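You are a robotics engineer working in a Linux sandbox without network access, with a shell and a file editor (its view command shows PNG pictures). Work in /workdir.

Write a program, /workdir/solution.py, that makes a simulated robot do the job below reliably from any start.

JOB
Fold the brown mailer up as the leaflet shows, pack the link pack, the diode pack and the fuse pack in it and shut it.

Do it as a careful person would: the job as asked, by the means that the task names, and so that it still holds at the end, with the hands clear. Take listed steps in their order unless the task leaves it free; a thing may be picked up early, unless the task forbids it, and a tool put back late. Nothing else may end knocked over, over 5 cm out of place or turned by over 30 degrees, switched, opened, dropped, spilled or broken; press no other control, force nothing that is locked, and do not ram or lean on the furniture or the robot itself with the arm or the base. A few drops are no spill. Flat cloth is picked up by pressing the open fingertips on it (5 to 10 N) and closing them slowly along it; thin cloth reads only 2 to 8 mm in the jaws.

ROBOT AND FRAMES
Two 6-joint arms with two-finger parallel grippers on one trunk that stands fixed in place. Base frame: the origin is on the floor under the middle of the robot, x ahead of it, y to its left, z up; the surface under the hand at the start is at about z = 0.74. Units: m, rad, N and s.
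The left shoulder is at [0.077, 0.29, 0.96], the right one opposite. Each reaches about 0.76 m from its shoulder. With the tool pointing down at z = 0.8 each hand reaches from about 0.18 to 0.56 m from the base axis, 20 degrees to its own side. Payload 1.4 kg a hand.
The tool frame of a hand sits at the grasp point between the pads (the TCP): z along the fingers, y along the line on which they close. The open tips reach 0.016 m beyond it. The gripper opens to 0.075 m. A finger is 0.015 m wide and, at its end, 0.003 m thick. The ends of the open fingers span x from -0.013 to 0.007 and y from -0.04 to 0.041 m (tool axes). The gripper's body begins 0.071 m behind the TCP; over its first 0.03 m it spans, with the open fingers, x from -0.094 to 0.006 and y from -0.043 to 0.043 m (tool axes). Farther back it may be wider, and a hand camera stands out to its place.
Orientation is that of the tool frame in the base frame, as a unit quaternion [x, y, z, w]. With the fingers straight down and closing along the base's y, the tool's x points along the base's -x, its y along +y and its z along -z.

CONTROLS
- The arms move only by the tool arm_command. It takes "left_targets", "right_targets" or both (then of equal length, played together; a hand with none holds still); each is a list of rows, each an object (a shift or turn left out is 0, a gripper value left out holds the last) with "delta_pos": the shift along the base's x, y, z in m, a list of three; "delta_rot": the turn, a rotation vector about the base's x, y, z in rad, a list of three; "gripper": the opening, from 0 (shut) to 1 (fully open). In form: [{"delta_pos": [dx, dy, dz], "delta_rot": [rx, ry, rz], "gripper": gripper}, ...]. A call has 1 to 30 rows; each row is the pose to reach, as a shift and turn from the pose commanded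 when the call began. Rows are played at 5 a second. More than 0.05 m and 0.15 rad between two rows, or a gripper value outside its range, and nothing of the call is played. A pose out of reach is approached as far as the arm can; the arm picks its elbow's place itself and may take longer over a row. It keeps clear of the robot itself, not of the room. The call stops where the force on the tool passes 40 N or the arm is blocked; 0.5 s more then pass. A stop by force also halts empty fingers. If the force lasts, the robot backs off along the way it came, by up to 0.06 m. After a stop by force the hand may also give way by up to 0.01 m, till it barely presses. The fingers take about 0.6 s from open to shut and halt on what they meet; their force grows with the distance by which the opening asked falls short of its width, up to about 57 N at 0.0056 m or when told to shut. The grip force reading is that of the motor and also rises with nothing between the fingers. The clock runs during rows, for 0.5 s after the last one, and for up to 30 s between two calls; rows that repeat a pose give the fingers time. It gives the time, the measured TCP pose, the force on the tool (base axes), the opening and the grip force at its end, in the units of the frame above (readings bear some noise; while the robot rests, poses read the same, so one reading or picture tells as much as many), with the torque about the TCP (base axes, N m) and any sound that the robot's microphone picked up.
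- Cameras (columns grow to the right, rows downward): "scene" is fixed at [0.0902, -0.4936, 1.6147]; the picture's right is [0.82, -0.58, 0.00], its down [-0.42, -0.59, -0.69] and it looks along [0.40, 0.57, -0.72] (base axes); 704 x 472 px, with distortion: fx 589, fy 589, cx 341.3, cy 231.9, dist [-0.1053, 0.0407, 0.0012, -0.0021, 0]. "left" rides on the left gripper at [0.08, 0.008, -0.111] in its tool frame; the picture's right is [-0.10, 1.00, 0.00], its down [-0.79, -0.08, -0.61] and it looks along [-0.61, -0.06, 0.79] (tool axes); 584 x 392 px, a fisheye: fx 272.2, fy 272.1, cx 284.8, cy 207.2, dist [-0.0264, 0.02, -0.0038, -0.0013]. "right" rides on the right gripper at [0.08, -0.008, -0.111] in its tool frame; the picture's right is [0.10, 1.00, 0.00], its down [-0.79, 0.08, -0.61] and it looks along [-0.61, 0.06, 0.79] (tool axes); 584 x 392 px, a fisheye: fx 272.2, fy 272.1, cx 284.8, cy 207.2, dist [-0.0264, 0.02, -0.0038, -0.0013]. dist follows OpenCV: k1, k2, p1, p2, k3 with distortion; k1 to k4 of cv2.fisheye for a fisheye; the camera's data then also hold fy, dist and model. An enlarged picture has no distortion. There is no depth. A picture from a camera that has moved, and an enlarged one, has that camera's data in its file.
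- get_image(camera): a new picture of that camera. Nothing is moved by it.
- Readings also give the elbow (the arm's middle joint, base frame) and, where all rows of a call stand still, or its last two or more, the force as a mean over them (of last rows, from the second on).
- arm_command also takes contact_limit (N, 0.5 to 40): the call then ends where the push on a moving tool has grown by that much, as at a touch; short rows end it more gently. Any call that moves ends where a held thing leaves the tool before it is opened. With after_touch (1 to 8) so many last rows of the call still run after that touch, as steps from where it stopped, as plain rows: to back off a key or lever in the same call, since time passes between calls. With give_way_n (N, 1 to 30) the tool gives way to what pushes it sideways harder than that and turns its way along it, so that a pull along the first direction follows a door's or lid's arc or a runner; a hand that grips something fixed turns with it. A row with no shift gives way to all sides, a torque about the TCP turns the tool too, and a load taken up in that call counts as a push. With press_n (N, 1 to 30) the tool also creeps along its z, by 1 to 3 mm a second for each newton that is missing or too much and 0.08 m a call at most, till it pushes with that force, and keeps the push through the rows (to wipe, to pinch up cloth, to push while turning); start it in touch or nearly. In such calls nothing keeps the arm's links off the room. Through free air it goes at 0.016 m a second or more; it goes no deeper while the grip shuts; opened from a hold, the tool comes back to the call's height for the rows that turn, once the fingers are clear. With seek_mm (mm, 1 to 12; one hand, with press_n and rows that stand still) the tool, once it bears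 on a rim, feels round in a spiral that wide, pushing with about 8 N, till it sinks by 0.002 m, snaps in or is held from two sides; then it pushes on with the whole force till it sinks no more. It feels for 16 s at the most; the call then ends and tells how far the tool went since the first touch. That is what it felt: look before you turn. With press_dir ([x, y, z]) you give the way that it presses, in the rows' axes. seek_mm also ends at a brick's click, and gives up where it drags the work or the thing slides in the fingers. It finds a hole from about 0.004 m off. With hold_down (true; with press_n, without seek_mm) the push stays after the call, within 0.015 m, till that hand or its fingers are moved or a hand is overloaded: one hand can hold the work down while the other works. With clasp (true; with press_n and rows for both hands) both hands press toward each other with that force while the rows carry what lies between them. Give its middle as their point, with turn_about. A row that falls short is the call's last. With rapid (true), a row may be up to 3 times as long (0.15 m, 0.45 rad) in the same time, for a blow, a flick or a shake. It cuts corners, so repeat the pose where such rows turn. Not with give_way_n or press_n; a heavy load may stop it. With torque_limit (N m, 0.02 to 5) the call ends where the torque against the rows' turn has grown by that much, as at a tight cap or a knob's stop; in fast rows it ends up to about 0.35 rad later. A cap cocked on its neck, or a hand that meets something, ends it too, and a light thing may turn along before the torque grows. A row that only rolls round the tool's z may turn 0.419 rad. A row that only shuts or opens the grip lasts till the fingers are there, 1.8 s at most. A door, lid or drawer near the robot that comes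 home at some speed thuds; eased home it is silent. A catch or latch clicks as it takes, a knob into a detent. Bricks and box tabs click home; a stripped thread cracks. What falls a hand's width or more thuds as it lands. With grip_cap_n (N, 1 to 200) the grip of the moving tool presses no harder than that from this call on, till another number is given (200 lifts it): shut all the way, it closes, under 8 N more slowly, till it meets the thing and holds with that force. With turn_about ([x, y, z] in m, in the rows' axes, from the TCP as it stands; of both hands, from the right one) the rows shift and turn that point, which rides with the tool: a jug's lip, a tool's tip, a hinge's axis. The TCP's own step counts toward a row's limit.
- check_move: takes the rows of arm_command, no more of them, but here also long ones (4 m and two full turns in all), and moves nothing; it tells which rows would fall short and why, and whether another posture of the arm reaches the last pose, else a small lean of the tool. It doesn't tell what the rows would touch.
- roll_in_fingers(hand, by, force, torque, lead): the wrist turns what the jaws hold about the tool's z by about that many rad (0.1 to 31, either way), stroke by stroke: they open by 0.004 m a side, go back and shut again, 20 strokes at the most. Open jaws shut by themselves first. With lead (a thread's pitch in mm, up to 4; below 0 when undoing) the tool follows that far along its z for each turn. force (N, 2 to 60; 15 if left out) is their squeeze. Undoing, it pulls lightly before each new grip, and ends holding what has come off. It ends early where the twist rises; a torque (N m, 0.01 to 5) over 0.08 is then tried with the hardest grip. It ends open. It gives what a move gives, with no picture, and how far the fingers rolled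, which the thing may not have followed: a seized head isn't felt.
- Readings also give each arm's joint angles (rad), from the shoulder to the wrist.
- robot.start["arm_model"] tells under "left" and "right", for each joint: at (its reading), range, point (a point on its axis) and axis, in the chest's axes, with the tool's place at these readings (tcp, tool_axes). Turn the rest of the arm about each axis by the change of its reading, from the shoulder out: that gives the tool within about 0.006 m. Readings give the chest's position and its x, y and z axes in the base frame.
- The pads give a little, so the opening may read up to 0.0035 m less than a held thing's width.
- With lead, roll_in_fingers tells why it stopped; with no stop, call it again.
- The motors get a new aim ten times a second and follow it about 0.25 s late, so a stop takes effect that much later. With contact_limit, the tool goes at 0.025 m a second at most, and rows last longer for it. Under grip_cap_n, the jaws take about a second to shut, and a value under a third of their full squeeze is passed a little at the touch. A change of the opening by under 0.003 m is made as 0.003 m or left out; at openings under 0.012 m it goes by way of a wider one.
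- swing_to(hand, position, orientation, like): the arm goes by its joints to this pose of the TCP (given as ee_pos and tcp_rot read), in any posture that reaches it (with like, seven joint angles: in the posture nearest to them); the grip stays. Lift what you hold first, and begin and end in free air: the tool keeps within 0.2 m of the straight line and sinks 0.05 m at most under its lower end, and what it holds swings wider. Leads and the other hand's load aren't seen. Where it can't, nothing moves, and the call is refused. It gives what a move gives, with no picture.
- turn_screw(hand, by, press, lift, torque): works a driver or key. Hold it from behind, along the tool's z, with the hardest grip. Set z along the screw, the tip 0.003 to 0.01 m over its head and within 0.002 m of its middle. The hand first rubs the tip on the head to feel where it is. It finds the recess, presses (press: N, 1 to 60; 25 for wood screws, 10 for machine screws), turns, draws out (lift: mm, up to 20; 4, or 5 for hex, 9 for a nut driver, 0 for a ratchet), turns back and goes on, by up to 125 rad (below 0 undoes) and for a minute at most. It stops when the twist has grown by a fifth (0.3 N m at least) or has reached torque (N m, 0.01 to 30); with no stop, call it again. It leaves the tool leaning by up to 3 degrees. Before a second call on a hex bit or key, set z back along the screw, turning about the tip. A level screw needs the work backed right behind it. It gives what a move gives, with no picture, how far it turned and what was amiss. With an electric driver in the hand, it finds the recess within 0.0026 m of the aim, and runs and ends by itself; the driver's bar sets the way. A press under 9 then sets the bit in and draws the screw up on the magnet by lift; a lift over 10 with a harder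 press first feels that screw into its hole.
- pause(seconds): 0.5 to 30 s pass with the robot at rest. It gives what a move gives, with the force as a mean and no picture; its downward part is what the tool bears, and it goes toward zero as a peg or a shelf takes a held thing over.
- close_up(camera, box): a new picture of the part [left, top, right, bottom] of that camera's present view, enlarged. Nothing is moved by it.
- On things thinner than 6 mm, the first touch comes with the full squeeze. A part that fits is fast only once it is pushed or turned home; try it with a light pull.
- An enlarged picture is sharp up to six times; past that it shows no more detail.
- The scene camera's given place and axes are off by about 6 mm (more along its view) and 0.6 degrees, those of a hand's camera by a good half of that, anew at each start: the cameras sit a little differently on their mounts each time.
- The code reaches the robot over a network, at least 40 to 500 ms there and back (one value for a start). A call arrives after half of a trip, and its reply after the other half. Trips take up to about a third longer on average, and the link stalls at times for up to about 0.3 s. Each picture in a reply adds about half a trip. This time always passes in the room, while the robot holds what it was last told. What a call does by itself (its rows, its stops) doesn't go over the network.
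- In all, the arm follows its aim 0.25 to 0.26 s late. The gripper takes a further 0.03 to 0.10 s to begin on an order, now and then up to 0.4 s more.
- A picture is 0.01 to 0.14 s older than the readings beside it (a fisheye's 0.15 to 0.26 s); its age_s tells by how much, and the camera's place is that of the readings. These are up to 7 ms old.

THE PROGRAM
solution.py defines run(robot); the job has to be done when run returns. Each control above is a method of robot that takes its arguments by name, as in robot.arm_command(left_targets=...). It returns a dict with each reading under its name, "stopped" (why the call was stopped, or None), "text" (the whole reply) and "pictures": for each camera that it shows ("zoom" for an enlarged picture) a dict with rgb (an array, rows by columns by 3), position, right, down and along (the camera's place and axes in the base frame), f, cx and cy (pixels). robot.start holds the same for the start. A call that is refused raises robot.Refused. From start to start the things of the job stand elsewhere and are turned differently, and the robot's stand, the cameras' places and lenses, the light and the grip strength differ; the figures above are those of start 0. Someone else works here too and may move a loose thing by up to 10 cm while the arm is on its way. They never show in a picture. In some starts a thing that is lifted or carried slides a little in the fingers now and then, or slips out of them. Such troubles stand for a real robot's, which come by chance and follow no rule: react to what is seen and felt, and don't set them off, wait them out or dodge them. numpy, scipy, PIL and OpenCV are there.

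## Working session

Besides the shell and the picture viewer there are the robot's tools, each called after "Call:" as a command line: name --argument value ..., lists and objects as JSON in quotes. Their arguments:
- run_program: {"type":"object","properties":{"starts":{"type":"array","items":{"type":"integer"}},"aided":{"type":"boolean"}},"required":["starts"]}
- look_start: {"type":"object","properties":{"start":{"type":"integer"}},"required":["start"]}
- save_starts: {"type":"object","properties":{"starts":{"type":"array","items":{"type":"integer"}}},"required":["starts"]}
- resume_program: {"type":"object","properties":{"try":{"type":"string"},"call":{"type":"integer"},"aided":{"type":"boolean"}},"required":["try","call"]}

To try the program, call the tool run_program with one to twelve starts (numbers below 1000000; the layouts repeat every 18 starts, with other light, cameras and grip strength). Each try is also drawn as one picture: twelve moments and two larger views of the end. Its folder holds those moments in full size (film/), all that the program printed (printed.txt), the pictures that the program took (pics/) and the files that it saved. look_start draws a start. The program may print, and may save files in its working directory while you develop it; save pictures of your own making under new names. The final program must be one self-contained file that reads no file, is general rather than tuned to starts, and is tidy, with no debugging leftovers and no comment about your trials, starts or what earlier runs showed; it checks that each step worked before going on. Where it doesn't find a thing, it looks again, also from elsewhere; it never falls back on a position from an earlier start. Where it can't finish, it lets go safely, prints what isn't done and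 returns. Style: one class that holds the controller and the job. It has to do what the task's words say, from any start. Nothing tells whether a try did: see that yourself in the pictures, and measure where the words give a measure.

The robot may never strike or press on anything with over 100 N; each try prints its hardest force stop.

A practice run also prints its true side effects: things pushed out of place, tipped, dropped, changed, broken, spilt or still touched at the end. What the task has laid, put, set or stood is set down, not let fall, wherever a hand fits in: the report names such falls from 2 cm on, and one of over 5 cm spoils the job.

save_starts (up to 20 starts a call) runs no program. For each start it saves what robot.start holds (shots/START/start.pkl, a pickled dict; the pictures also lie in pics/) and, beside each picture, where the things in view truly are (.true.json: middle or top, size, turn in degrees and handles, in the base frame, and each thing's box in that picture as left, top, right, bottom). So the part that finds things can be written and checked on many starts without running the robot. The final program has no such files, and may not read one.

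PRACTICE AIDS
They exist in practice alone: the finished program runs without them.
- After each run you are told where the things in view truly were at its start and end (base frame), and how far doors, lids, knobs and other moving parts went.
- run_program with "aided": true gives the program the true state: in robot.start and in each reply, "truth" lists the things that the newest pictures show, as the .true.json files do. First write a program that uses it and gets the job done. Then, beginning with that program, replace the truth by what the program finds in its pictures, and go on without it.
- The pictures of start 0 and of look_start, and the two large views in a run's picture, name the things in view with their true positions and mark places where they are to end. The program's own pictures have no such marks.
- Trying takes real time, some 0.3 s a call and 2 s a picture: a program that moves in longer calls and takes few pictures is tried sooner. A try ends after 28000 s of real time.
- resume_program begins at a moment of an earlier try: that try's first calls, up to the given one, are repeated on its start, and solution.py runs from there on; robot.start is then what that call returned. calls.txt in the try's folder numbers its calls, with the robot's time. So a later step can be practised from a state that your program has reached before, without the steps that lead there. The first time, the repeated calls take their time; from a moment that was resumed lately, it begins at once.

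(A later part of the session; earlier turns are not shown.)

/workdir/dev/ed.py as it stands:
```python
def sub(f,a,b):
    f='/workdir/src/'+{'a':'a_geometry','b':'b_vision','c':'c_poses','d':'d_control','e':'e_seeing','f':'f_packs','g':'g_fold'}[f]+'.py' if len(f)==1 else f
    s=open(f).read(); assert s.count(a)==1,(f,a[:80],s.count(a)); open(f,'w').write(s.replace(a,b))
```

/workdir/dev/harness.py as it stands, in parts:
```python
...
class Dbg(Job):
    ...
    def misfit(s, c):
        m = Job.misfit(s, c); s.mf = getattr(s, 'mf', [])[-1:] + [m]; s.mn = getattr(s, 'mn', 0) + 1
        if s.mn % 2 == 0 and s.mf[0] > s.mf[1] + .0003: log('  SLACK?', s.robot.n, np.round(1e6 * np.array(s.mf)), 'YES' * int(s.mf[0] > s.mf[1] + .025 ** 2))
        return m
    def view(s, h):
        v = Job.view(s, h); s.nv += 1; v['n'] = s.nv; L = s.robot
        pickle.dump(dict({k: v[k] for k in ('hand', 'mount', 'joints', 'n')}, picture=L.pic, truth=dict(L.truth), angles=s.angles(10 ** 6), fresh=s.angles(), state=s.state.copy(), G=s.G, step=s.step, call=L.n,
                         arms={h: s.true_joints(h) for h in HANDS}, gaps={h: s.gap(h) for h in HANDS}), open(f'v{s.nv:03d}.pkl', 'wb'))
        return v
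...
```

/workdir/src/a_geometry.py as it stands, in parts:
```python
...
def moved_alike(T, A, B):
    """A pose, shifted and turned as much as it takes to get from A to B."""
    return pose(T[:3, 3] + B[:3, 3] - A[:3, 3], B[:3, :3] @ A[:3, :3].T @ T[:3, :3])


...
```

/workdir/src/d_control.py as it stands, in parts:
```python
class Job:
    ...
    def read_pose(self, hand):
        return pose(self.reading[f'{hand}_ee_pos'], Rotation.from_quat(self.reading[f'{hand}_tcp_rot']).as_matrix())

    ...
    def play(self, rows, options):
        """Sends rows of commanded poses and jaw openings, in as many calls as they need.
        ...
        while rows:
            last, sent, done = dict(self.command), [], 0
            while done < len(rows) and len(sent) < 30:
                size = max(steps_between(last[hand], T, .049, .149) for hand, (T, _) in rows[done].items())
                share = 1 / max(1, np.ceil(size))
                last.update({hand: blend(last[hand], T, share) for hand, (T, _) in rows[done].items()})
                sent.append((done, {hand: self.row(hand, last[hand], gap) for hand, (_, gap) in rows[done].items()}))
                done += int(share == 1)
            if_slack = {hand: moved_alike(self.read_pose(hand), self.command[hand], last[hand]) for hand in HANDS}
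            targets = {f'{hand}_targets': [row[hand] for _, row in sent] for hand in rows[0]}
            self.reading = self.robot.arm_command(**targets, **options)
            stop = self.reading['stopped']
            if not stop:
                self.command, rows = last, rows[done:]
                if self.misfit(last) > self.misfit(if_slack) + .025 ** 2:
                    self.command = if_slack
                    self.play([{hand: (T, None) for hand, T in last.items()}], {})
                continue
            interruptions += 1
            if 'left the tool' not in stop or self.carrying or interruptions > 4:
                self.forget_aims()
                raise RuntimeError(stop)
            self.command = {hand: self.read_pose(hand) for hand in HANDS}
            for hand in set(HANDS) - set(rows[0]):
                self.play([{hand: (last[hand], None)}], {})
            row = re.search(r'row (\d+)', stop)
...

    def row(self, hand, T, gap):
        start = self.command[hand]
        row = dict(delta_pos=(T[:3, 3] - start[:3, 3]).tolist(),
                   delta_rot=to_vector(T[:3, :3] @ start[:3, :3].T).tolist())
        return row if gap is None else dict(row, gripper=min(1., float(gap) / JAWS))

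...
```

```bash
cd /workdir; cat src/e_seeing.py; cat dev/harness.py; cat dev/lg.py
```

```text
    # ------------------------------------------------------------------ seeing

    def view(self, hand):
        """A new picture of a hand's camera, with what is needed to place it."""
        picture = self.robot.get_image(camera=hand)['pictures'][hand]
        joints = inverse(hand, read_camera(picture) @ invert(self.mount[hand]))[0]
        return dict(prepare(picture, self.greys[hand]), hand=hand, mount=self.mount[hand],
                    joints=self.true_joints(hand, joints) - self.offsets(hand))

    def mailer(self):
        return on_table(*self.state[PLACE])

    def bend(self, crease):
        return self.state[BENDS][CREASES.index(crease)]

    def assume(self, angles):
        self.state[BENDS][[CREASES.index(crease) for crease in angles]] = list(angles.values())

    def survey(self):
        """Finds the flat blank, calibrates both arms on it from several sides, and maps the table."""
        spread = np.r_[.03, .03, 6, np.full(len(CREASES), .5), ARM_SPREAD, ARM_SPREAD]
        for _ in range(3):
            views = []
            for x, y, z, *turned in SURVEY:
                self.travel({hand: (upright([x, y, z], *turned), 0) for hand in HANDS}, hold=2)
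                views += [self.view(hand) for hand in HANDS]
            start = np.zeros(UNKNOWNS)
            start[PLACE] = find_blank(views, start)
            state, _, agree, in_sight = fit(views, start, spread, REACHES)
            if (agree.sum(1) >= .6 * in_sight.sum(1)).all():
                break
        else:
            raise RuntimeError('the flat blank was not found')
        self.state, self.frame = state, on_table(*state[PLACE])
        for hand in HANDS:
            self.aim[hand] = self.aim[hand] + self.offsets(hand)
        self.packs = {name: find_pack(views, state, name) for name in PACKS}
        obstacles = find_obstacles(views, state, [pack for pack in self.packs.values() if pack])
        self.obstacles = obstacles.astype(np.float32)
        self.walls = grown(cv2.erode(self.obstacles * (GRID[..., 0] > .25), np.ones((11, 11))), .06)

    def rest(self, *hands, at=LOOKOUTS[0]):
        """Brings hands to where they are out of the way and see the mailer."""
        self.frame = self.site
        self.travel({hand: (at, 0, SLACK) for hand in hands}, hold=2)
        for hand in hands:
            aimed, here = (forward(hand, joints)[0] for joints in (self.aim[hand], self.true_joints(hand)))
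            if steps_between(shifted(aimed, z=.003), here, .007, .08) > 1:
                # In free air, such an error means that an earlier command fell short.
                self.command[hand] = moved_alike(self.command[hand], shifted(aimed, z=.003), here)
                self.travel({hand: at}, hold=2)
        self.frame = self.mailer()

    def look(self, *hands, expected=()):
        """Finds the mailer with these hands' cameras, from one lookout after another."""
        views = []
        for lookout in LOOKOUTS:
            self.rest(*hands, at=lookout)
            views += [self.view(hand) for hand in hands]
            if self.locate(views[-2 * len(hands):], dict(expected)):
                break
        else:
            raise RuntimeError('the mailer was not recognised')
        if self.holder and self.held != 'wing':
            self.straighten()

    def locate(self, views, expected):
        """Finds the mailer and its creases' angles anew, if it can; expected gives those that a step has changed."""
        state, self.agreement = refit(views, self.state, expected)
        if self.agreement >= .6:
            self.state, self.frame = state, on_table(*state[PLACE])
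        return self.agreement >= .6



# ======================================================================= development harness
import pickle, time, traceback, sys, base64, zlib
TRUE = {'front wall': 'front', 'back wall': 'back', 'lid': 'lid', 'tuck flap': 'tuck'}
for _h in HANDS:
    TRUE.update({f'{_h} {a}': f'{_h} {b}' for a, b in {'front ear': 'front ear', 'back ear': 'back ear', 'outer wall': 'outer', 'wall top': 'top', 'inner wall': 'inner', 'lid wing': 'wing'}.items()})
ABBR = {c: (''.join(w[0] for w in c.split()) if ' ' in c else c) for c in CREASES}
LOG = open('log.txt', 'a')
def log(*a): print(*a, file=LOG, flush=True)
def mm(v): return '(' + ','.join(f'{1000 * x:.0f}' for x in v) + ')'
class Link:
    def __init__(s, robot):
        s.robot, s.n, s.truth, s.when, s.pic, s.tt, s.t = robot, 0, {}, {}, None, 0, 0; s.note(robot.start); s.start, s.Refused = robot.start, robot.Refused
    def note(s, r):
        s.t = r.get('t', s.t)
        for t in r.get('truth') or []: n = t['name'].replace('brown mailer ', ''); s.truth[n] = t; s.when[n] = s.n
    def __getattr__(s, k):
        f = getattr(s.robot, k)
        def call(**kw):
            s.n += 1; r = f(**kw); s.note(r)
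            if k == 'arm_command':
                odd = [l for l in r['text'].split('\n') if not re.match(r"right joints|left joints|stops so far", l) and not re.match(r'(t|(left|right)_[a-z_ ]+|chest [a-z]+|heard|truth[a-z ]*):', l) and l.strip()]
                if odd or r['stopped']: log('  TEXT', s.n, r['stopped'] and r['stopped'][:90], [l[:200] for l in odd[:3]])
            if k == 'get_image': s.pic = r['pictures'][kw['camera']]
            return r
        return call
class Dbg(Job):
    G = None; nv = 0; step = ''; depth = 0; flags = ()
    def angles(s, age=0): L = s.robot; return {c: L.truth[n]['now'] for n, c in TRUE.items() if n in L.truth and L.when[n] >= L.n - age}
    def raw_true(s): m = s.robot.truth['brown mailer']; return on_table(*m['centre'][:2], m['yaw'] + 90) @ pose([-.0012, 0, 0])
    def true_frame(s): return s.G @ s.raw_true()
    def aided(s): return 'brown mailer' in s.robot.truth and s.G is not None
    def state_text(s):
        if not s.aided(): return ''
        d = place_of(invert(s.mailer()) @ s.true_frame()); tilt = s.robot.truth['brown mailer'].get('tilt')
        moved = ''; seen = s.__dict__.setdefault('packseen', {})
        for n in PACKS:
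            t = s.robot.truth.get(n)
            if t and n in seen and np.linalg.norm(np.subtract(t['centre'], seen[n])) > .003: moved += f" [{n[:4]}{mm(t['centre'])}{t['yaw']:.0f},{t.get('tilt')}]"
            if t and (n not in seen or moved): seen[n] = t['centre']
        return moved + f' box{mm(d[:2])}{d[2]:.0f}' + (f' tilt{tilt}' if tilt else '') + ' ' + ' '.join(f'{ABBR[c]}={a:.0f}' for c, a in s.angles().items() if abs(a) > .5)
    def move(s, keys, *a, **k):
        f = sys._getframe(1)
        while f.f_code.co_name in ('travel', 'move'): f = f.f_back
        try: Job.move(s, keys, *a, **k); stop = ''
        except RuntimeError as e: stop = ' STOP ' + str(e)[:160]; raise
        finally:
            txt = ' '.join(f"{h[0].upper()}{mm(s.tip(h))}e{mm(s.tip(h) - apply(s.aimed(h), TIP))}g{1000 * s.gap(h):.1f}f{np.round(np.array(s.reading[h + '_contact_force']) @ s.own_axes(h)).astype(int).tolist()}".replace(' ', '') for h in keys)
            heard = re.search(r'heard: [^\n]*', s.reading['text'])
            log(f"  {s.robot.n} t{s.robot.t:.0f} {f.f_code.co_name} {txt}{s.state_text()}{' ' + heard[0] if heard else ''}{locals().get('stop', ' CRASH')}")
    def misfit(s, c):
        m = Job.misfit(s, c); s.mf = getattr(s, 'mf', [])[-1:] + [m]; s.mn = getattr(s, 'mn', 0) + 1
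        if s.mn % 2 == 0 and s.mf[0] > s.mf[1] + .0003: log('  SLACK?', s.robot.n, np.round(1e6 * np.array(s.mf)), 'YES' * int(s.mf[0] > s.mf[1] + .025 ** 2))
        return m
    def view(s, h):
        v = Job.view(s, h); s.nv += 1; v['n'] = s.nv; L = s.robot
        pickle.dump(dict({k: v[k] for k in ('hand', 'mount', 'joints', 'n')}, picture=L.pic, truth=dict(L.truth), angles=s.angles(10 ** 6), fresh=s.angles(), state=s.state.copy(), G=s.G, step=s.step, call=L.n,
                         arms={h: s.true_joints(h) for h in HANDS}, gaps={h: s.gap(h) for h in HANDS}), open(f'v{s.nv:03d}.pkl', 'wb'))
        return v
    def survey(s):
        Job.survey(s)
        if 'brown mailer' in s.robot.truth: s.G = s.mailer() @ invert(s.raw_true())
        log('  survey', np.round(s.state[PLACE], 3), {n: p and np.round(p[:3], 3).tolist() for n, p in s.packs.items()})
        pickle.dump(dict(state=s.state, obstacles=s.obstacles, walls=s.walls, packs=s.packs, G=s.G), open('survey.pkl', 'wb'))
    def choose_site(s): Job.choose_site(s); log('  site', np.round(place_of(s.site), 3))
    def slide(s, name, *a):
        log('  slide', name, np.round(s.packs[name][:3], 3), a[0], np.round(a[2], 3)); Job.slide(s, name, *a); s.pack_text(name)
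    def pack_text(s, name):
        t = s.robot.truth.get(name); p = s.packs[name]
        log('  pack', name, p and np.round(p[:3], 3), 'true', t and s.aided() and (np.round(apply(s.G, t['centre']), 3), t['yaw'], t.get('tilt'), mm(apply(invert(s.raw_true()), t['centre']))))
    def hover(s, hand, name, *a): T = Job.hover(s, hand, name, *a); s.pack_text(name); return T
    def carry(s, hand, name, *a): Job.carry(s, hand, name, *a); s.pack_text(name)
    def locate(s, views, expected, *a, **k):
        before = s.state.copy(); t0 = time.process_time(); err = None
        err = not Job.locate(s, views, expected, *a, **k)
        pickle.dump(dict(views=[v['n'] for v in views], expected=expected, before=before, after=s.state.copy(), step=s.step), open(f'loc{views[0]["n"]:03d}.pkl', 'wb'))
        txt = f'  LOC v{views[0]["n"]} {np.round(s.state[PLACE], 3)} {time.process_time() - t0:.1f}s {s.agreement:.2f}' + (f' ERR {err}' if err else '')
        if s.aided():
            d = place_of(invert(s.mailer()) @ s.true_frame()); A = s.angles(len(views)); bad = np.hypot(*d[:2]) > .004 or abs(d[2]) > 1.6
            txt += f' off{mm(d[:2])}{d[2]:.1f}' + (' BAD' if bad else '') + ' ' + ' '.join(f'{ABBR[c]}={a:.0f}/{s.bend(c):.0f}' + '!' * int(abs(a - s.bend(c)) > 6) for c, a in A.items() if abs(a - s.bend(c)) > 3 or c in expected)
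            if HELP:
                err = None
                if bad: s.state[PLACE] = place_of(s.true_frame())
                for c, a in A.items():
                    if abs(a - s.bend(c)) > 6: s.state[BENDS][CREASES.index(c)] = a
                s.frame = s.mailer()
        else: txt += ' ' + ' '.join(f'{ABBR[c]}={s.bend(c):.0f}' for c in CREASES if abs(s.bend(c)) > 3)
        log(txt)
        return not err
    def look(s, *hands, **k):
        Job.look(s, *hands, **k)
        if EXTRA:
            for h in hands: EXTRA(s, h)
    def steps(s):
        return [(name, (i, name), *call) for i, (name, *call) in enumerate(Job.steps(s)) if FIRST <= i <= LAST]
    def persist(s, tag, *a):
        i, name = tag; s.step = name; L = s.robot; log(f'== {i} {name} call {L.n} t {L.t:.0f}')
        pickle.dump(dict(job={k: v for k, v in s.__dict__.items() if k != 'robot'} | {'reading': {k: v for k, v in s.reading.items() if k not in ('pictures', 'truth', 'arm_model')}}, link=(L.n, L.truth, L.when), i=i), open(f'state{i:02d}.pkl', 'wb'))
        Job.persist(s, *a)
    def recover(s, e): log('  RECOVER', sys.exc_info()[1]); Job.recover(s, e)
def run(robot):
    link = Link(robot)
    if STATE:
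        j = Dbg.__new__(Dbg); j.__dict__.update(STATE['job']); j.robot = link; link.n, link.truth, link.when = STATE['link']
    else: j = Dbg(link)
    try: MAIN(j)
    except Exception: log(traceback.format_exc()); print(traceback.format_exc()[-600:])
    log('END', j.step, link.n, link.t, j.state_text()); print('END', j.step, link.n, round(link.t), j.state_text())
STATE, FIRST, LAST, HELP, EXTRA, MAIN = None, 0, 99, False, None, lambda j: j.run()
"""lg.py RUN from to [first_line last_line] [all]: compact log; angles only when changed"""
import sys,re,glob
run,a,b=sys.argv[1],int(sys.argv[2]),int(sys.argv[3]); rest=[x for x in sys.argv[4:] if x!='all']; every='all' in sys.argv
on=False; seen={}; box=None; out=[]
for l in open((glob.glob(f'/workdir/runs/{run}/log.txt') or glob.glob(f'/workdir/runs/{run}*/log.txt'))[0]):
    l=l.rstrip()
    if l.startswith('== '): on=a<=int(l.split()[1])<=b
    if 'MISFIT' in l and not every or re.search(r"TEXT \d+ None \['stops so far",l): continue
    m=re.match(r'\s+(\d+) t\d+ (\w+) (.*?)( box\(\S+)( tilt\d+)?(.*)',l)
    if m:
        if m[2] in('rest','survey') and not every: continue
        tail=re.sub(r' \w+=-?\d+','',m[6]); A={k:int(v) for k,v in re.findall(r' (\w+)=(-?\d+)',m[6])}
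        ch=''.join(f' {k}={v}' for k,v in A.items() if abs(v-seen.get(k,0))>=2); seen.update({k:v for k,v in A.items() if abs(v-seen.get(k,0))>=2})
        bx=m[4]+(m[5] or ''); l=f"{m[1]} {m[2]} {re.sub(r'g([0-9]{2})[.][0-9]',lambda x:'g'+x[1],m[3])}{bx if bx!=box else ''}{ch}{tail[:70]}"; box=bx
    elif 'TEXT' in l: l=re.sub(r'stopped in |the force on the tool passed its limit|; the commanded pose.*','',l.split('[')[0] if 'None' not in l else l)[:130]
    if on: out.append(l.strip()[:210])
print('\n'.join(out[int(rest[0]):int(rest[1])] if rest else out))
```

```bash
cd /workdir; python3 - <<'E'
import sys; sys.path.insert(0,'dev')
from ed import sub
sub('d','''            if_slack = {hand: moved_alike(self.read_pose(hand), self.command[hand], last[hand]) for hand in HANDS}
''','')
sub('d','''                if self.misfit(last) > self.misfit(if_slack) + .025 ** 2:
                    self.command = if_slack
                    self.play([{hand: (T, None) for hand, T in last.items()}], {})
''','')
s=open('src/d_control.py').read()
a=s.index('    def misfit'); b=s.index('    def row(')
open('dev/misfit_old.txt','w').write(s[a:b])
open('src/d_control.py','w').write(s[:a]+s[b:])
s=open('dev/harness.py').read()
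a=s.index('    def misfit'); b=s.index('    def view(')
open('dev/harness.py','w').write(s[:a]+s[b:])
E
grep -n "WRIST\|moved_alike" src/*.py; for s in 18 20 22 24 25 26 31 35; do echo "--- $s"; grep -h "^== \|RECOVER\|YES\|^END" runs/076_start$s*/log.txt | awk '/^== /{st=$2; next} {print st": "substr($0,1,110)}' | head -12; done
```

```text
src/a_geometry.py:34:WRIST = np.array([-.044, 0, -.1663])
src/a_geometry.py:90:def moved_alike(T, A, B):
src/a_geometry.py:125:    wrist = apply(T, WRIST) - SHOULDER[hand]
src/e_seeing.py:50:                self.command[hand] = moved_alike(self.command[hand], shifted(aimed, z=.003), here)
--- 18
13:   RECOVER the inner wall did not come down inside the ears
13:   RECOVER the inner wall did not come down inside the ears
13:   RECOVER the inner wall did not come down inside the ears
13:   RECOVER the inner wall did not come down inside the ears
13: END roll in the right side 279 589.0  box(-8,-4)1 lfe=90 lo=90 lt=90 li=90 rfe=86 rbe=91 ro=48 rt=2 ri=77 rw=6
--- 20
7:   SLACK? 131 [1605.  974.] YES
8:   RECOVER the grip missed the card
8:   RECOVER stopped in row 12 (right hand): the arm was blocked (arm near the robot's body); the commanded pose 
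8:   RECOVER stopped in row 9 (right hand): the arm was blocked (arm near the robot's body); the commanded pose i
8: END fold the right back ear 181 359.2  box(249,101)26 tilt32 
--- 22
1:   SLACK? 34 [1269.  453.] YES
8:   SLACK? 147 [984. 324.] YES
10:   RECOVER the grip missed the card
10: END fold the left back ear 197 409.9  box(-117,3)3 tilt37 back=44 lid=50 lbe=-1 lo=1 li=20 lw=-1 rfe=83 rt=-1 
--- 24
1:   RECOVER the fuse pack was not found
1:   RECOVER the fuse pack was not found
8:   SLACK? 258 [1060.  260.] YES
8:   SLACK? 262 [1509.  498.] YES
8:   RECOVER the mailer was not recognised
8:   SLACK? 283 [1250.  434.] YES
8: END fold the right back ear 287 637.1  box(-178,40)-0 tilt4 lid=40 tuck=1 lbe=1 li=21 lw=-1 ri=13 rw=8
--- 25
5:   RECOVER stopped in row 4 (right hand): the force on the tool passed its limit at 40 N (the readings are from
7:   SLACK? 134 [1942. 1136.] YES
8:   RECOVER the grip missed the card
8:   RECOVER stopped in row 7 (right hand): the arm was blocked (arm near the robot's body); the commanded pose i
8: END fold the right back ear 179 394.4  box(229,149)22 tilt28 
--- 26
2:   SLACK? 44 [1796.  360.] YES
2:   SLACK? 49 [1696.  345.] YES
2:   SLACK? 59 [2467.  282.] YES
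2:   SLACK? 64 [1916.  271.] YES
2:   SLACK? 74 [1237.  119.] YES
2:   SLACK? 79 [1466.  156.] YES
3:   SLACK? 91 [1054.  393.] YES
5:   SLACK? 111 [1068.  222.] YES
5:   SLACK? 116 [1651.  149.] YES
5:   SLACK? 137 [1006.  154.] YES
5:   SLACK? 142 [1257.  132.] YES
5:   SLACK? 152 [1338.  323.] YES
--- 31
2:   SLACK? 37 [1331.  638.] YES
2:   SLACK? 40 [1400.  124.] YES
2:   SLACK? 52 [1083.  315.] YES
8:   SLACK? 132 [1497.  786.] YES
9:   SLACK? 151 [1906. 1262.] YES
9:   SLACK? 153 [2258. 1599.] YES
9:   RECOVER the grip missed the card
9:   SLACK? 160 [1595.  736.] YES
9:   RECOVER the grip missed the card
9:   SLACK? 175 [3742.  376.] YES
9: END fold the right front ear 177 387.4  box(-128,45)-1 tilt94 front=87 lid=66 tuck=1 lfe=-10 lo=1 li=22 lw=1 r
--- 35
7:   SLACK? 135 [1897. 1033.] YES
8:   RECOVER the grip missed the card
8:   RECOVER stopped in row 12 (right hand): the arm was blocked (arm near the robot's body); the commanded pose 
8:   RECOVER stopped in row 9 (right hand): the arm was blocked (arm near the robot's body); the commanded pose i
8:   RECOVER stopped in row 9 (right hand): the arm was blocked (arm near the robot's body); the commanded pose i
8: END fold the right back ear 189 372.1  box(5,-12)6 tilt54 back=35 lid=18 tuck=-1 lw=-1 rt=-1 ri=21 rw=30
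```

```bash
cd /workdir; cat src/c_poses.py; python3 dev/lg.py 076_start18 12 13 | head -90
```

```text
# Fingertip place, yaw and leans of the hands for the first pictures, about the work site.
SURVEY = [(-.085, .16, .16, 5, 30, -5), (-.005, .175, .09, 60, 40, 10), (.035, .175, .07, 90, -15, 10),
          (-.035, .075, .1, 20, -25, -30), (.045, .165, .09, -100, -10, -40), (.035, .135, .08, -100, 35, -25),
          (-.045, .15, .13, -20, 15, -10)]
LOOKOUTS = [upright([-.05, .21, .14], -20, 25, -10), upright([-.07, .19, .17], -40, 20, -20),
            upright([-.01, .25, .15], 0, 15, -20)]
OVER_TRAY = upright([-.035, .03, .13], -80, 3, -10)
SEARCH = [upright([0, .24, .15], 10, 5, 0), OVER_TRAY, upright([.13, .22, .13], 0, 30, 0),
          upright([-.08, .2, .13], -30, -15, -10)]
FRONT_HOLD = upright([-.0565, .062, .044], -90, 0, -36)
SLACK = np.zeros(6)
GRIPPED = .0007

# Where the fingers come down to the table: at the side flaps' ends, and to fork up the right wing.
FLAP_ROOM = rectangle(-.04, .04, -.268, .268)
FORK_ROOM = rectangle(.14, .26, -.245, 0)
ELBOW_ROOM = rectangle(-.08, .16, 0, .37)
BEHIND_LID = rectangle(.2, .45, -.17, .17)
TRAY_X = .4
SLOTS = {'link pack': -.051, 'diode pack': .001, 'fuse pack': .054}


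def creeping(T):
    """The last few millimetres down to a pose, in rows short enough for a gentle touch."""
    return [shifted(T, z=z) for z in (.012, .007, .003, 0)]


def front_push(angle, first_lean=20.):
    """Key that pushes the front wall, which stands at this angle: first by its edge, then on its face."""
    F, lean = panel('front', front=angle), np.interp(angle, [17, 50, 65, 110], [first_lean, 20, 20, 0])
    gap = np.interp(angle, [17, 45], [JAWS, .045])
    at, bite = finger_tip(-1, gap), np.interp(angle, [17, 30], [.012, .016])
    if angle < 90 - lean:
        T = backed(upright(apply(F, [-.1215, .062, 0]), -90, lean, -32, at), -bite)
    else:
        T = upright(apply(F, [-.1065, .055, 0]), -90, lean, -32, at)
    return T, gap, F[:3, 2] * (1.4 + .021 * angle) + X * np.interp(angle, [45, 60], [3.5 - .1 * lean, 0])


def front_grip(tilt=0.):
    """Grip on the upright front wall, lifted so that the blank slopes by this angle."""
    return pose([-.0565, 0, .345 * np.sin(tilt * DEG)], turn(Y, .7 * tilt)) @ upright([0, .06, .046], -90, 0, -30)


def wing_grip(back, wing, x, y, heading):
    return face_grip(panel('wing', back=back, wing=wing), x, y, -heading)


def wing_fork():
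    """The open fingers round the edge of a wing that the lifted blank holds off the table."""
    T = face_grip(panel('wing', back=8, lid=-13, wing=32), .178, .112, -80)
    x, y, _ = apply(T, TIP)
    return shifted(T, .176 - x, .114 - y, .006 - apply(T, finger_points(.06))[:, 2].min())


def back_ear_push(angle):
    """Pose that touches the back ear at this angle, and the ear's axes."""
    F = panel('back ear', back=87, back_ear=angle)
    turned = (np.interp(angle, [0, 45, 100, 140], values)
              for values in ((20, 32, 42, 45), (2, 21, 32, 39), (-43, -42, -40, -38)))
    return against(upright(apply(F, [.0705, .138, 0]), *turned), F, 'left back ear'), F[:3, :3]


def front_ear_grip(angle, effort=1.):
    F = panel('front ear', front=86, front_ear=angle)
    return face_grip(F, -.096, .131, 14), 0, effort * F[:3, 2] * (.4 + .007 * angle)


def side_flap(outer, heading):
    """Frame of the inner wall, for the outer wall's angle and the inner wall's own heading; x and lean of the hand."""
    F = panel('inner', outer=outer, top=.2 * (heading - outer - 20), inner=.8 * (heading - outer) + 4)
    return F, np.interp(heading, [30, 150], [.004, .021]), np.interp(heading, [30, 80, 180], [12, 30, 44])


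def flap_edge_push(outer, heading, lean_in, depth):
    F, x, lean = side_flap(outer, heading)
    return astride(apply(F, [x, .2375, 0]), lean, -lean_in, [-.004, -.003 - .154 * depth, .016 - depth])


def flap_face_push(outer, heading, out, lean_in, gap, force):
    F, x, lean = side_flap(outer, heading)
    T = astride(apply(F, [x, .175 + out, 0]), lean, -lean_in, finger_tip(-1, gap))
    return against(T, F, 'left inner', gap, (-1,)), gap, force * F[:3, 2] - .5 * Y


def flap_pinch(heading, out, lean_in):
    """Key with one finger on the upright outer wall and the other on the inner wall, which it rolls in."""
    top = np.interp(heading, [180, 232, 255, 270], [12, 14, 44, 60])
    F = panel('inner', outer=90, top=top, inner=heading - 90 - top)
    point = apply(F, [.021, .175 + out, 0])
    gap = (.1047 - point[1]) / np.cos(lean_in * DEG)
    force = F[:3, 2] * np.clip((heading - 110) / 40, 0, 2.5) - 3.5 * min(1, (heading - 170) / 50) * Y
    return astride(point, 44, -lean_in, finger_tip(-1, gap)), gap, force


def sprung_side(hand):
    """Angles to which a rolled side wall springs back if it has not locked."""
    return {f'{hand} outer': 50, f'{hand} top': 40, f'{hand} inner': 72}


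def after_mishap(goal):
    """The most that a step with this goal, which broke off, can be taken to have done to its creases."""
    for hand in HANDS:
        if f'{hand} top' in goal:
            return sprung_side(hand)
    return {crease: 30 if crease.endswith(('ear', 'wing')) else angle + 15 for crease, angle in goal.items()}


def palm_press(height, gap, force):
    """Key astride the side wall, whose top the gripper's body presses down."""
    T = astride([.021, .1, height], 44, 0)
    return T, gap, np.r_[-force * Z, np.cross(T[:3, :3] @ [.005, 0, -.087], -force * Z)]


def tuck_push(angle):
    F = panel('tuck', back=88, tuck=angle)
    turned = (np.interp(angle, [0, 45, 90, 130], values)
              for values in ((60, 50, 40, 30), (-8, 5, 20, 32), (-52, -45, -35, -28)))
    return against(upright(apply(F, [.2745, .035, 0]), *turned), F, 'tuck'), F[:3, :3]


def wing_push(angle, lid_give):
    give, *turned = (np.interp(angle, [0, 45, 90, 125, 160], values) for values in
                     ((0, 1, .7, 0, 0), (70, 45, 40, 35, 32), (-7, 10, 22, 40, 54), (-38, -48, -50, -48, -46)))
    F = panel('wing', back=88, lid=lid_give * give, wing=angle)
    return against(upright(apply(F, [.174, .136, 0]), *turned), F, 'left wing'), F[:3, :3]


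def tuck_pinch(lid, tuck, out, force, gap=None):
    """Key with the front fingertip on the tuck flap and, unless the gap is given, the back one on the lid."""
    point, F = apply(panel('tuck', back=88, lid=lid, tuck=tuck), [.2305 + out, .02, 0]), panel('lid', back=88, lid=lid)
    lean_x, lean_in = (np.interp(lid, [0, 13, 24, 36, 46, 56, 68], values)
                       for values in ((-5, -5, -3, 5, 15, 24, 32), (40, 36, 30, 24, 20, 18, 18)))
    closing = upright(point, -90, lean_x, -lean_in)[:3, 1]
    side = np.sign(closing[0])
    gap = gap or np.clip((F[:3, 3] - point) @ F[:3, 2] / (side * closing @ F[:3, 2]), .014, JAWS)
    return upright(point, -90, lean_x, -lean_in, finger_tip(-side, gap)), gap, -force * Z


def lid_press(lid, lean_x, force, back, gap):
    """Key with the back fingertip on the lid, this far behind its front edge."""
    point = apply(panel('lid', back=88, lid=lid), [.2305 - back, .02, 0])
    side = np.sign(upright(point, -90, lean_x, -18)[0, 1])
    return upright(point, -90, lean_x, -18, finger_tip(side, gap + CARD)), gap, -force * Z


== 12 roll in the left side call 183 t 394
184 steady R(61,85,100)e(-0,2,-7)g2.3f[0,2,18] back=85 lid=4
185 push_flap L(1,239,53)e(-1,0,-2)g0.0f[-4,-2,1]
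186 push_flap L(-2,242,4)e(-5,-2,-2)g0.0f[0,-1,3]
187 push_flap L(11,139,102)e(-4,-4,3)g19f[5,3,-2] lo=57 lt=10 li=43
188 push_flap L(15,95,80)e(-6,-8,-1)g75f[0,1,5] lfe=89 lbe=89 lo=86 lt=13 li=56
189 steady R(55,86,101)e(-4,3,-6)g2.2f[6,-1,13] back=89
190 push_flap L(18,86,63)e(-3,1,-5)g43f[1,1,4] lo=90 li=83
191 push_flap L(19,87,54)e(-2,1,-4)g40f[-4,3,5] lt=11 li=102
192 lock_side L(22,91,41)e(1,-0,0)g26f[-4,5,6] lt=9 li=137
193 lock_side L(22,93,36)e(1,-2,4)g19f[-7,4,9] lt=26 li=134
194 lock_side L(23,96,31)e(2,-4,5)g13f[-8,4,9] lt=44 li=127
195 lock_side L(25,99,16)e(4,-1,5)g9.0f[-3,0,22] lt=60 li=119
TEXT 196 row 9 (left hand): the held thing left the tool
198 press_wall L(22,98,21)e(1,-2,5)g10f[3,-1,-2] box(1,-0)-0 lt=58
TEXT 199 row 4 (left hand): the held thing left the tool
201 press_wall L(22,99,15)e(1,-1,4)g9.7f[-5,-1,19] box(1,-1)-0 lt=74 li=107
202 press_wall L(22,99,14)e(1,-1,3)g9.7f[-3,0,22] box(1,-0)-0 front=88 lt=81 li=100 heard: click, click
203 lock_side L(19,97,8)e(-2,-3,0)g17f[-6,-1,28] lt=90 li=91
204 lock_side L(22,98,100)e(1,-2,3)g25f[-1,0,-4] li=89
LOC v40 [ 0.379  0.066 -0.632] 0.3s 0.97 off(1,-2)0.5 lid=-0/6 lt=90/90
207 steady R(54,87,100)e(-6,4,-7)g2.3f[6,2,15] box(1,-2)0 lid=-1
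== 13 roll in the right side call 207 t 438
208 grip_from_side L(55,140,182)e(-1,2,-5)g54f[-7,0,0]
209 grip_from_side L(52,84,102)e(-4,1,-5)g54f[2,1,2]
210 grip L(54,83,103)e(-2,0,-4)g2.3f[0,1,4] box(-2,-4)1
211 take_hold L(53,85,99)e(-6,2,-8)g2.3f[-4,0,18] R(55,85,106)e(2,-2,4)g2.3f[5,-1,-1] box(-3,-4)0
212 release R(52,142,180)e(-3,2,-5)g35f[0,0,-4] box(-4,-3)0 lid=-3 rw=6
LOC v41 [ 0.374  0.064 -0.848] 0.1s 0.99 off(1,0)-0.3 lid=-3/3! lw=-0/-4 rw=6/-1!
215 steady L(56,87,100)e(-3,4,-7)g2.2f[5,4,13] box(1,0)-0 back=91
216 grip_front R(-63,66,95)e(-6,4,-9)g34f[-4,4,1]
217 grip_front R(-64,65,36)e(-7,3,-8)g34f[0,0,2]
218 grip R(-61,63,37)e(-4,1,-7)g2.3f[2,1,5] box(-0,1)-0
219 shift_tray R(-35,66,37)e(-8,5,-7)g2.3f[-10,3,3] L(78,87,102)e(-9,2,-5)g2.2f[-2,1,6] box(20,1)1 front=91
220 steady L(52,87,99)e(-7,4,-8)g2.2f[7,0,14] box(-5,-0)1
221 release R(-64,69,113)e(-2,2,-4)g35f[-1,0,-3] rfe=79
LOC v42 [0.395 0.063 0.179] 0.1s 0.97 off(-0,2)0.7 lid=-3/3 lw=0/-4 rw=6/-1!
224 steady L(56,89,99)e(-3,6,-8)g2.2f[7,2,13] box(-0,2)1
225 steady L(56,89,99)e(-4,6,-8)g2.2f[6,4,13]
226 push_flap R(-2,245,47)e(-5,6,-8)g0.0f[-6,0,1] box(-1,2)1
227 push_flap R(-5,248,1)e(-8,4,-4)g0.0f[0,0,6]
228 push_flap R(1,159,85)e(-14,16,-14)g19f[2,6,2] rfe=84 ro=38 rt=13 ri=53
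229 steady L(56,89,99)e(-3,6,-8)g2.2f[5,3,13]
230 push_flap R(8,99,73)e(-13,-4,-9)g74f[-6,5,3] box(-1,7)1 rfe=89 ro=81 rt=11 ri=70 rw=4
231 steady L(55,94,99)e(-4,11,-8)g2.2f[6,5,13]
232 push_flap R(14,87,58)e(-7,1,-10)g42f[1,1,4] ro=83 ri=100
233 push_flap R(15,86,52)e(-6,0,-7)g42f[-3,4,4] ri=110 rw=6
234 lock_side R(16,85,47)e(-5,-6,6)g35f[-10,11,13] rbe=89 ro=85 rt=5 ri=124
235 lock_side R(19,84,47)e(-2,-11,15)g35f[-12,11,15] box(-0,6)1 rt=2 ri=129 rw=8
236 lock_side R(20,84,46)e(-1,-16,20)g36f[-13,9,16] box(1,6)2 ro=87 rt=-4 ri=134 rw=10
RECOVER the inner wall did not come down inside the ears
237 steady L(57,94,99)e(-2,11,-8)g2.2f[7,4,12]
238 withdraw R(-12,85,132)e(-3,-1,-2)g48f[1,1,-3] rfe=87 rt=1 ri=76 rw=8
LOC v43 [0.393 0.069 1.59 ] 0.3s 0.95 off(2,0)0.3 lid=-2/4! lw=1/-4 rt=1/39! ri=76/72
241 steady L(58,88,99)e(-1,5,-8)g2.2f[6,-1,13] box(2,0)0
242 push_outer_wall R(15,162,111)e(-6,5,-10)g75f[0,-1,3] ro=48 rw=5
243 push_outer_wall R(16,148,57)e(-5,1,-7)g75f[-4,3,4] ro=51 rt=4 ri=104
244 push_outer_wall R(17,95,56)e(-4,3,-7)g65f[0,4,2] ro=62 rt=-4 ri=91
245 lock_side R(17,91,36)e(-4,-0,-4)g62f[-5,7,5] ro=66 rt=1 ri=106
246 lock_side R(17,92,31)e(-4,-4,-1)g62f[-5,6,4] ro=70 rt=3 ri=111
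247 lock_side R(18,94,29)e(-3,-6,3)g62f[-7,5,7] rfe=102 ri=113
RECOVER the inner wall did not come down inside the ears
248 steady L(57,89,99)e(-2,6,-8)g2.2f[5,-1,13]
249 withdraw R(-12,95,116)e(-3,-0,-2)g74f[0,1,-3] box(2,1)0 rfe=87 ro=49 ri=77
LOC v44 [0.394 0.068 1.862] 0.3s 0.94 off(1,1)-0.0 lw=0/-3 rt=2/38! ri=77/71
252 steady L(57,89,99)e(-3,6,-8)g2.2f[3,0,13] box(1,1)-0
253 push_outer_wall R(17,162,112)e(-4,5,-10)g74f[1,-1,3] box(0,1)-0
254 push_outer_wall R(17,148,58)e(-4,1,-6)g74f[-4,3,4] ro=54 ri=101
255 push_outer_wall R(17,94,56)e(-4,3,-7)g65f[-2,3,2] box(0,1)-0 tilt1 ro=62 rt=-5 ri=90
256 lock_side R(16,89,37)e(-5,-2,-3)g63f[-5,6,4] box(1,1)-0 ro=66 rt=2 ri=103
257 lock_side R(17,90,27)e(-4,-5,-4)g61f[-4,5,2] box(1,1)1 ro=70 rt=4 ri=111
258 lock_side R(17,92,25)e(-4,-8,-1)g61f[-5,7,5] rfe=94 rbe=98
RECOVER the inner wall did not come down inside the ears
259 steady L(56,90,99)e(-3,7,-8)g2.2f[4,0,14]
260 withdraw R(-13,95,114)e(-2,1,-1)g73f[1,1,-4] box(0,1)-0 rfe=88 ro=68 rt=2 ri=75
LOC v45 [0.394 0.069 1.788] 0.3s 0.96 off(1,1)0.1 lt=90/87 lw=1/-3 rt=2/38! ri=75/72
263 steady L(56,89,99)e(-3,6,-8)g2.2f[3,-2,13] box(1,1)0
264 push_outer_wall R(16,161,112)e(-5,4,-9)g75f[0,-1,3] rbe=91 ro=49
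265 push_outer_wall R(14,148,56)e(-7,1,-7)g75f[-3,3,4] ro=55 ri=102
266 push_outer_wall R(16,94,56)e(-5,3,-7)g65f[-1,5,3] box(1,2)0 tilt1 ro=62 rt=-6 ri=91
267 lock_side R(16,89,35)e(-5,-1,-5)g62f[-4,5,4] box(1,2)0 ro=65 rt=2 ri=105
268 lock_side R(16,91,30)e(-5,-5,-1)g62f[-6,6,5] ro=69 rt=4 ri=110
269 lock_side R(17,94,28)e(-4,-6,2)g62f[-7,6,6] rfe=92 rbe=96 ri=113
RECOVER the inner wall did not come down inside the ears
270 steady L(55,91,99)e(-4,8,-8)g2.2f[3,-1,13] box(1,2)1
271 withdraw R(-15,97,114)e(-4,1,-2)g74f[0,1,-4] box(-0,3)0 rfe=87 ro=65 rt=2 ri=79
LOC v46 [0.393 0.069 1.924] 0.3s 0.93 off(1,3)-0.1 lid=-2/1 lt=90/85 lw=0/-3 rt=2/35! ri=79/68!
274 steady L(56,91,99)e(-3,8,-8)g2.2f[6,0,13] box(1,3)-0
275 withdraw R(-74,223,234)e(-5,2,-1)g25f[-1,1,-3] front=89
278 withdraw L(54,129,177)e(-2,5,-4)g25f[-1,-2,-4] box(-8,-4)1 lid=-1 ro=48 ri=77
```

```bash
cd /workdir; ls runs/076_start18*/ runs/076_start18*/film | head -80 | tr '\n' ' '; cat dev/vis.py; grep -h "grip_front\|push_flap" runs/075_start*/log.txt | head -0; for r in runs/075_start*; do echo $r; python3 dev/lg.py $(basename $r) 0 99 | grep "push_flap\|lock_side" | sed -n '3,9p;13,19p' | cut -c1-140; done 2>/dev/null | head -70
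```

```text
runs/076_start18/: calls.txt film film.png loc017.pkl loc019.pkl loc021.pkl loc023.pkl loc025.pkl loc026.pkl loc027.pkl loc028.pkl loc030.pkl loc031.pkl loc032.pkl loc033.pkl loc034.pkl loc035.pkl loc036.pkl loc037.pkl loc038.pkl loc039.pkl loc040.pkl loc041.pkl loc042.pkl loc043.pkl loc044.pkl loc045.pkl loc046.pkl log.txt pics printed.txt solution.py state00.pkl state01.pkl state02.pkl state03.pkl state04.pkl state05.pkl state06.pkl state07.pkl state08.pkl state09.pkl state10.pkl state11.pkl state12.pkl state13.pkl survey.pkl v001.pkl v002.pkl v003.pkl v004.pkl v005.pkl v006.pkl v007.pkl v008.pkl v009.pkl v010.pkl v011.pkl v012.pkl v013.pkl v014.pkl v015.pkl v016.pkl v017.pkl v018.pkl v019.pkl v020.pkl v021.pkl v022.pkl v023.pkl v024.pkl v025.pkl v026.pkl v027.pkl v028.pkl v029.pkl v030.pkl v031.pkl v032.pkl import sys,glob,pickle,time
exec(open('/workdir/src/a_geometry.py').read()); exec(open('/workdir/src/b_vision.py').read())
from PIL import Image
np.set_printoptions(precision=4,suppress=True,linewidth=200)
def load(f):
    d=pickle.load(open(f,'rb')); r=f.rsplit('/',1)[0]
    if r not in GREYS:
        GREYS[r]={h:[] for h in HANDS}
        for g in sorted(glob.glob(r+'/v*.pkl'))[:14]: e=pickle.load(open(g,'rb')); prepare(e['picture'],GREYS[r][e['hand']])
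    return dict(d,**prepare(d['picture'],list(GREYS[r][d['hand']])))
GREYS={}
def truth(views,name='brown mailer'):
    for v in views[::-1]:
        for t in v['truth'] or []:
            if t['name']==name: return t
def tplace(views): t=truth(views); return np.array([*t['centre'][:2],t['yaw']+90])
def draw(view,state,reach=3,scale=1):
    cam=camera_of(view,state)[0]; base=on_table(*state[PLACE]); F={n:base@f for n,f in panel_frames(dict(zip(CREASES,state[BENDS]))).items()}
    P,A,O=silhouette(F,cam[:3,3]); out,_,found,seen=find_edges(view,cam,P,A,reach); im=cv2.resize(view['picture']['rgb'],None,fx=scale,fy=scale,interpolation=cv2.INTER_CUBIC)
    for u,o,f,s in zip((project(view['lens'],cam,P)+.5)*scale-.5,out,found,seen): cv2.circle(im,tuple(np.round(u).astype(int).tolist()),1,(80,80,255) if not s else (0,255,0) if f and abs(o)<2 else (255,0,0),-1)
    return im
def sheet(ims,cols,name='m1'):
    ims=list(ims); ims+=[ims[0]*0]*(-len(ims)%cols); Image.fromarray(np.vstack([np.hstack(ims[i:i+cols]) for i in range(0,len(ims),cols)])).save(f'/workdir/pics/{name}.png')
SPREAD=np.r_[.03,.03,6,np.full(len(CREASES),.5),ARM_SPREAD,ARM_SPREAD]
def tstate(v,state=None):
    s=(v['state'] if state is None else state).copy(); m=v['truth']['brown mailer']
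    s[PLACE]=place_of(v['G']@on_table(*m['centre'][:2],m['yaw']+90)@pose([-.0012,0,0]))
    for c,a in v['angles'].items(): s[BENDS][CREASES.index(c)]=a
    return s
def V(run,n): return load(glob.glob(f'/workdir/runs/{run}*/v{n:03d}.pkl')[0])
runs/075_start1
200 push_flap R(8,142,102)e(-7,-1,3)g19f[2,1,2] box(3,1)-0 ro=55 rt=10 ri=40
201 push_flap R(13,96,80)e(-8,-7,-2)g75f[-5,4,4] rfe=90 ro=90 rt=13 ri=50
203 push_flap R(17,84,66)e(-4,-2,-2)g48f[2,0,6] ri=79
204 push_flap R(20,84,58)e(-1,-1,-1)g41f[-3,5,5] box(4,0)1 ri=95
205 lock_side R(22,89,43)e(1,-2,3)g28f[-3,5,4] lw=-1 rt=10 ri=132
206 lock_side R(23,91,39)e(2,-4,7)g19f[-5,6,7] rt=21 ri=136
207 lock_side R(22,93,37)e(1,-7,11)g17f[-3,4,7] rt=30 ri=132
257 push_flap L(1,242,47)e(-2,3,-7)g0.0f[-3,-2,1] box(-0,-1)0
258 push_flap L(-5,246,-0)e(-7,2,-4)g0.0f[0,-1,3]
259 push_flap L(9,143,98)e(-6,-0,-1)g19f[3,3,-1] box(-0,0)0 lid=-1 lbe=86 lo=55 lt=10 li=42
260 push_flap L(15,94,78)e(-6,-9,-4)g75f[0,0,4] lfe=90 lbe=90 lo=90 lt=13 li=52
262 push_flap L(18,84,62)e(-3,-1,-6)g48f[0,1,4] li=83
263 push_flap L(19,84,53)e(-2,-1,-5)g42f[-3,4,5] lt=10 li=104
264 lock_side L(21,89,38)e(-0,-2,-3)g28f[-4,4,5] li=137
runs/075_start11
152 push_flap R(13,141,101)e(-1,-2,2)g19f[5,1,0] ro=56 rt=10 ri=41
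153 push_flap R(18,95,84)e(-3,-8,2)g75f[-4,4,2] rfe=90 rbe=90 ro=90 ri=47
155 push_flap R(22,83,67)e(1,-2,-1)g51f[0,1,5] rt=14 ri=73
156 push_flap R(24,85,58)e(3,-1,-0)g42f[-2,5,3] rt=11 ri=95
157 lock_side R(25,89,44)e(4,-1,3)g28f[-4,5,5] rt=9 ri=131
158 lock_side R(26,92,40)e(5,-3,8)g19f[-7,6,8] rt=18 ri=137
159 lock_side R(27,96,38)e(6,-4,12)g17f[-7,5,8] rt=29 ri=133
219 push_flap L(-2,244,48)e(-4,5,-6)g0.0f[-6,-2,2] box(2,-1)-0
220 push_flap L(-7,245,0)e(-10,1,-3)g0.0f[0,0,4]
221 push_flap L(10,142,100)e(-5,-1,1)g19f[5,3,-1] lbe=86 lo=53 lt=11 li=45
222 push_flap L(13,98,78)e(-8,-5,-3)g75f[0,1,4] box(1,-1)1 lbe=88 lo=80 lt=13 li=65
224 push_flap L(13,90,58)e(-8,4,-11)g48f[1,1,6] lfe=89 lo=82 li=96
225 push_flap L(15,87,51)e(-6,1,-7)g40f[-4,4,6] lbe=90 lo=90 lt=10 li=107
226 lock_side L(18,91,36)e(-3,-0,-5)g26f[-4,4,4] li=140
runs/075_start13
173 push_flap R(12,140,103)e(-3,-3,3)g20f[5,0,-2] box(3,1)-1 ro=56 rt=10 ri=41
174 push_flap R(16,96,82)e(-5,-7,0)g75f[-4,3,3] rfe=90 rbe=90 ro=90 rt=12 ri=48
176 push_flap R(21,83,68)e(-0,-2,0)g48f[0,1,6] ri=74
177 push_flap R(22,86,59)e(1,0,1)g42f[-4,4,6] ri=91
178 lock_side R(25,90,44)e(4,-1,4)g28f[-4,5,4] rt=9 ri=132
179 lock_side R(26,92,41)e(5,-3,9)g19f[-7,6,8] rt=20 ri=136
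180 lock_side R(26,94,39)e(5,-6,13)g17f[-7,6,8] rt=29 ri=133
229 push_flap L(3,243,49)e(0,4,-6)g0.0f[-5,-3,1]
230 push_flap L(-4,246,0)e(-7,3,-5)g0.0f[-1,-1,4]
231 push_flap L(9,140,98)e(-5,-3,-1)g20f[6,1,-1] li=29
232 push_flap L(10,102,70)e(-11,-1,-12)g75f[0,0,4]
234 push_flap L(9,91,50)e(-12,6,-18)g48f[2,2,3]
235 push_flap L(6,89,40)e(-15,4,-19)g41f[-4,3,3] lbe=81
236 lock_side L(13,88,30)e(-8,-2,-10)g29f[-3,2,2] lbe=89
runs/075_start16
150 push_flap R(10,139,102)e(-5,-4,3)g19f[3,1,-1] box(1,-1)-0 ro=56 rt=10 ri=43
151 push_flap R(15,91,82)e(-6,-12,0)g75f[-4,4,4] rbe=89 ro=86 rt=13 ri=57
153 push_flap R(19,84,64)e(-2,-1,-4)g43f[0,1,5] rfe=90 ro=90 ri=83
154 push_flap R(22,86,59)e(1,0,-0)g40f[-4,5,4] ri=97
155 lock_side R(23,90,42)e(2,-1,1)g26f[-4,6,5] rt=9 ri=136
156 lock_side R(24,92,38)e(3,-4,6)g20f[-6,6,6] rt=22
157 lock_side R(24,94,36)e(3,-6,10)g17f[-6,6,7] rt=33 ri=131
209 push_flap L(-1,242,48)e(-3,4,-7)g0.0f[-5,-1,1]
210 push_flap L(-4,245,-0)e(-7,2,-5)g0.0f[0,-1,4] box(-0,-1)0
211 push_flap L(6,142,97)e(-8,-2,-2)g19f[3,2,0] lid=1 lbe=86 lo=53 lt=11 li=46
212 push_flap L(12,96,77)e(-9,-7,-5)g75f[0,1,6] lfe=89 lbe=89 lo=84 lt=13 li=61
214 push_flap L(13,86,58)e(-8,1,-10)g48f[1,0,5] lt=11 li=94
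215 push_flap L(14,86,52)e(-7,0,-7)g40f[-4,4,5] lo=90 li=106
216 lock_side L(18,89,37)e(-3,-1,-4)g29f[-4,3,4] lid=-1 lt=8 li=138 rt=84
runs/075_start6
211 push_flap R(13,141,97)e(-1,-2,-2)g20f[-4,5,1] box(2,0)0 rbe=86 ro=57 rt=10 ri=41
212 push_flap R(16,96,80)e(-5,-7,-1)g75f[-4,5,2] rfe=90 rbe=90 ro=90 rt=13 ri=48
214 push_flap R(21,84,66)e(0,-1,-2)g44f[-3,5,3] ri=78
215 push_flap R(22,85,59)e(1,-0,-0)g41f[-2,6,4] ri=93
216 lock_side R(24,90,44)e(3,-1,3)g28f[-3,7,5] rt=9 ri=132
217 lock_side R(25,93,40)e(4,-3,8)g19f[-4,7,5] rt=22 ri=136
218 lock_side R(24,95,38)e(3,-5,12)g16f[-5,6,7] rt=32 ri=131
268 push_flap L(1,241,51)e(-2,3,-4)g0.0f[-5,-3,-1] box(-1,-0)-0
269 push_flap L(-5,245,1)e(-8,1,-4)g0.0f[0,-1,2] box(-1,-0)1
```

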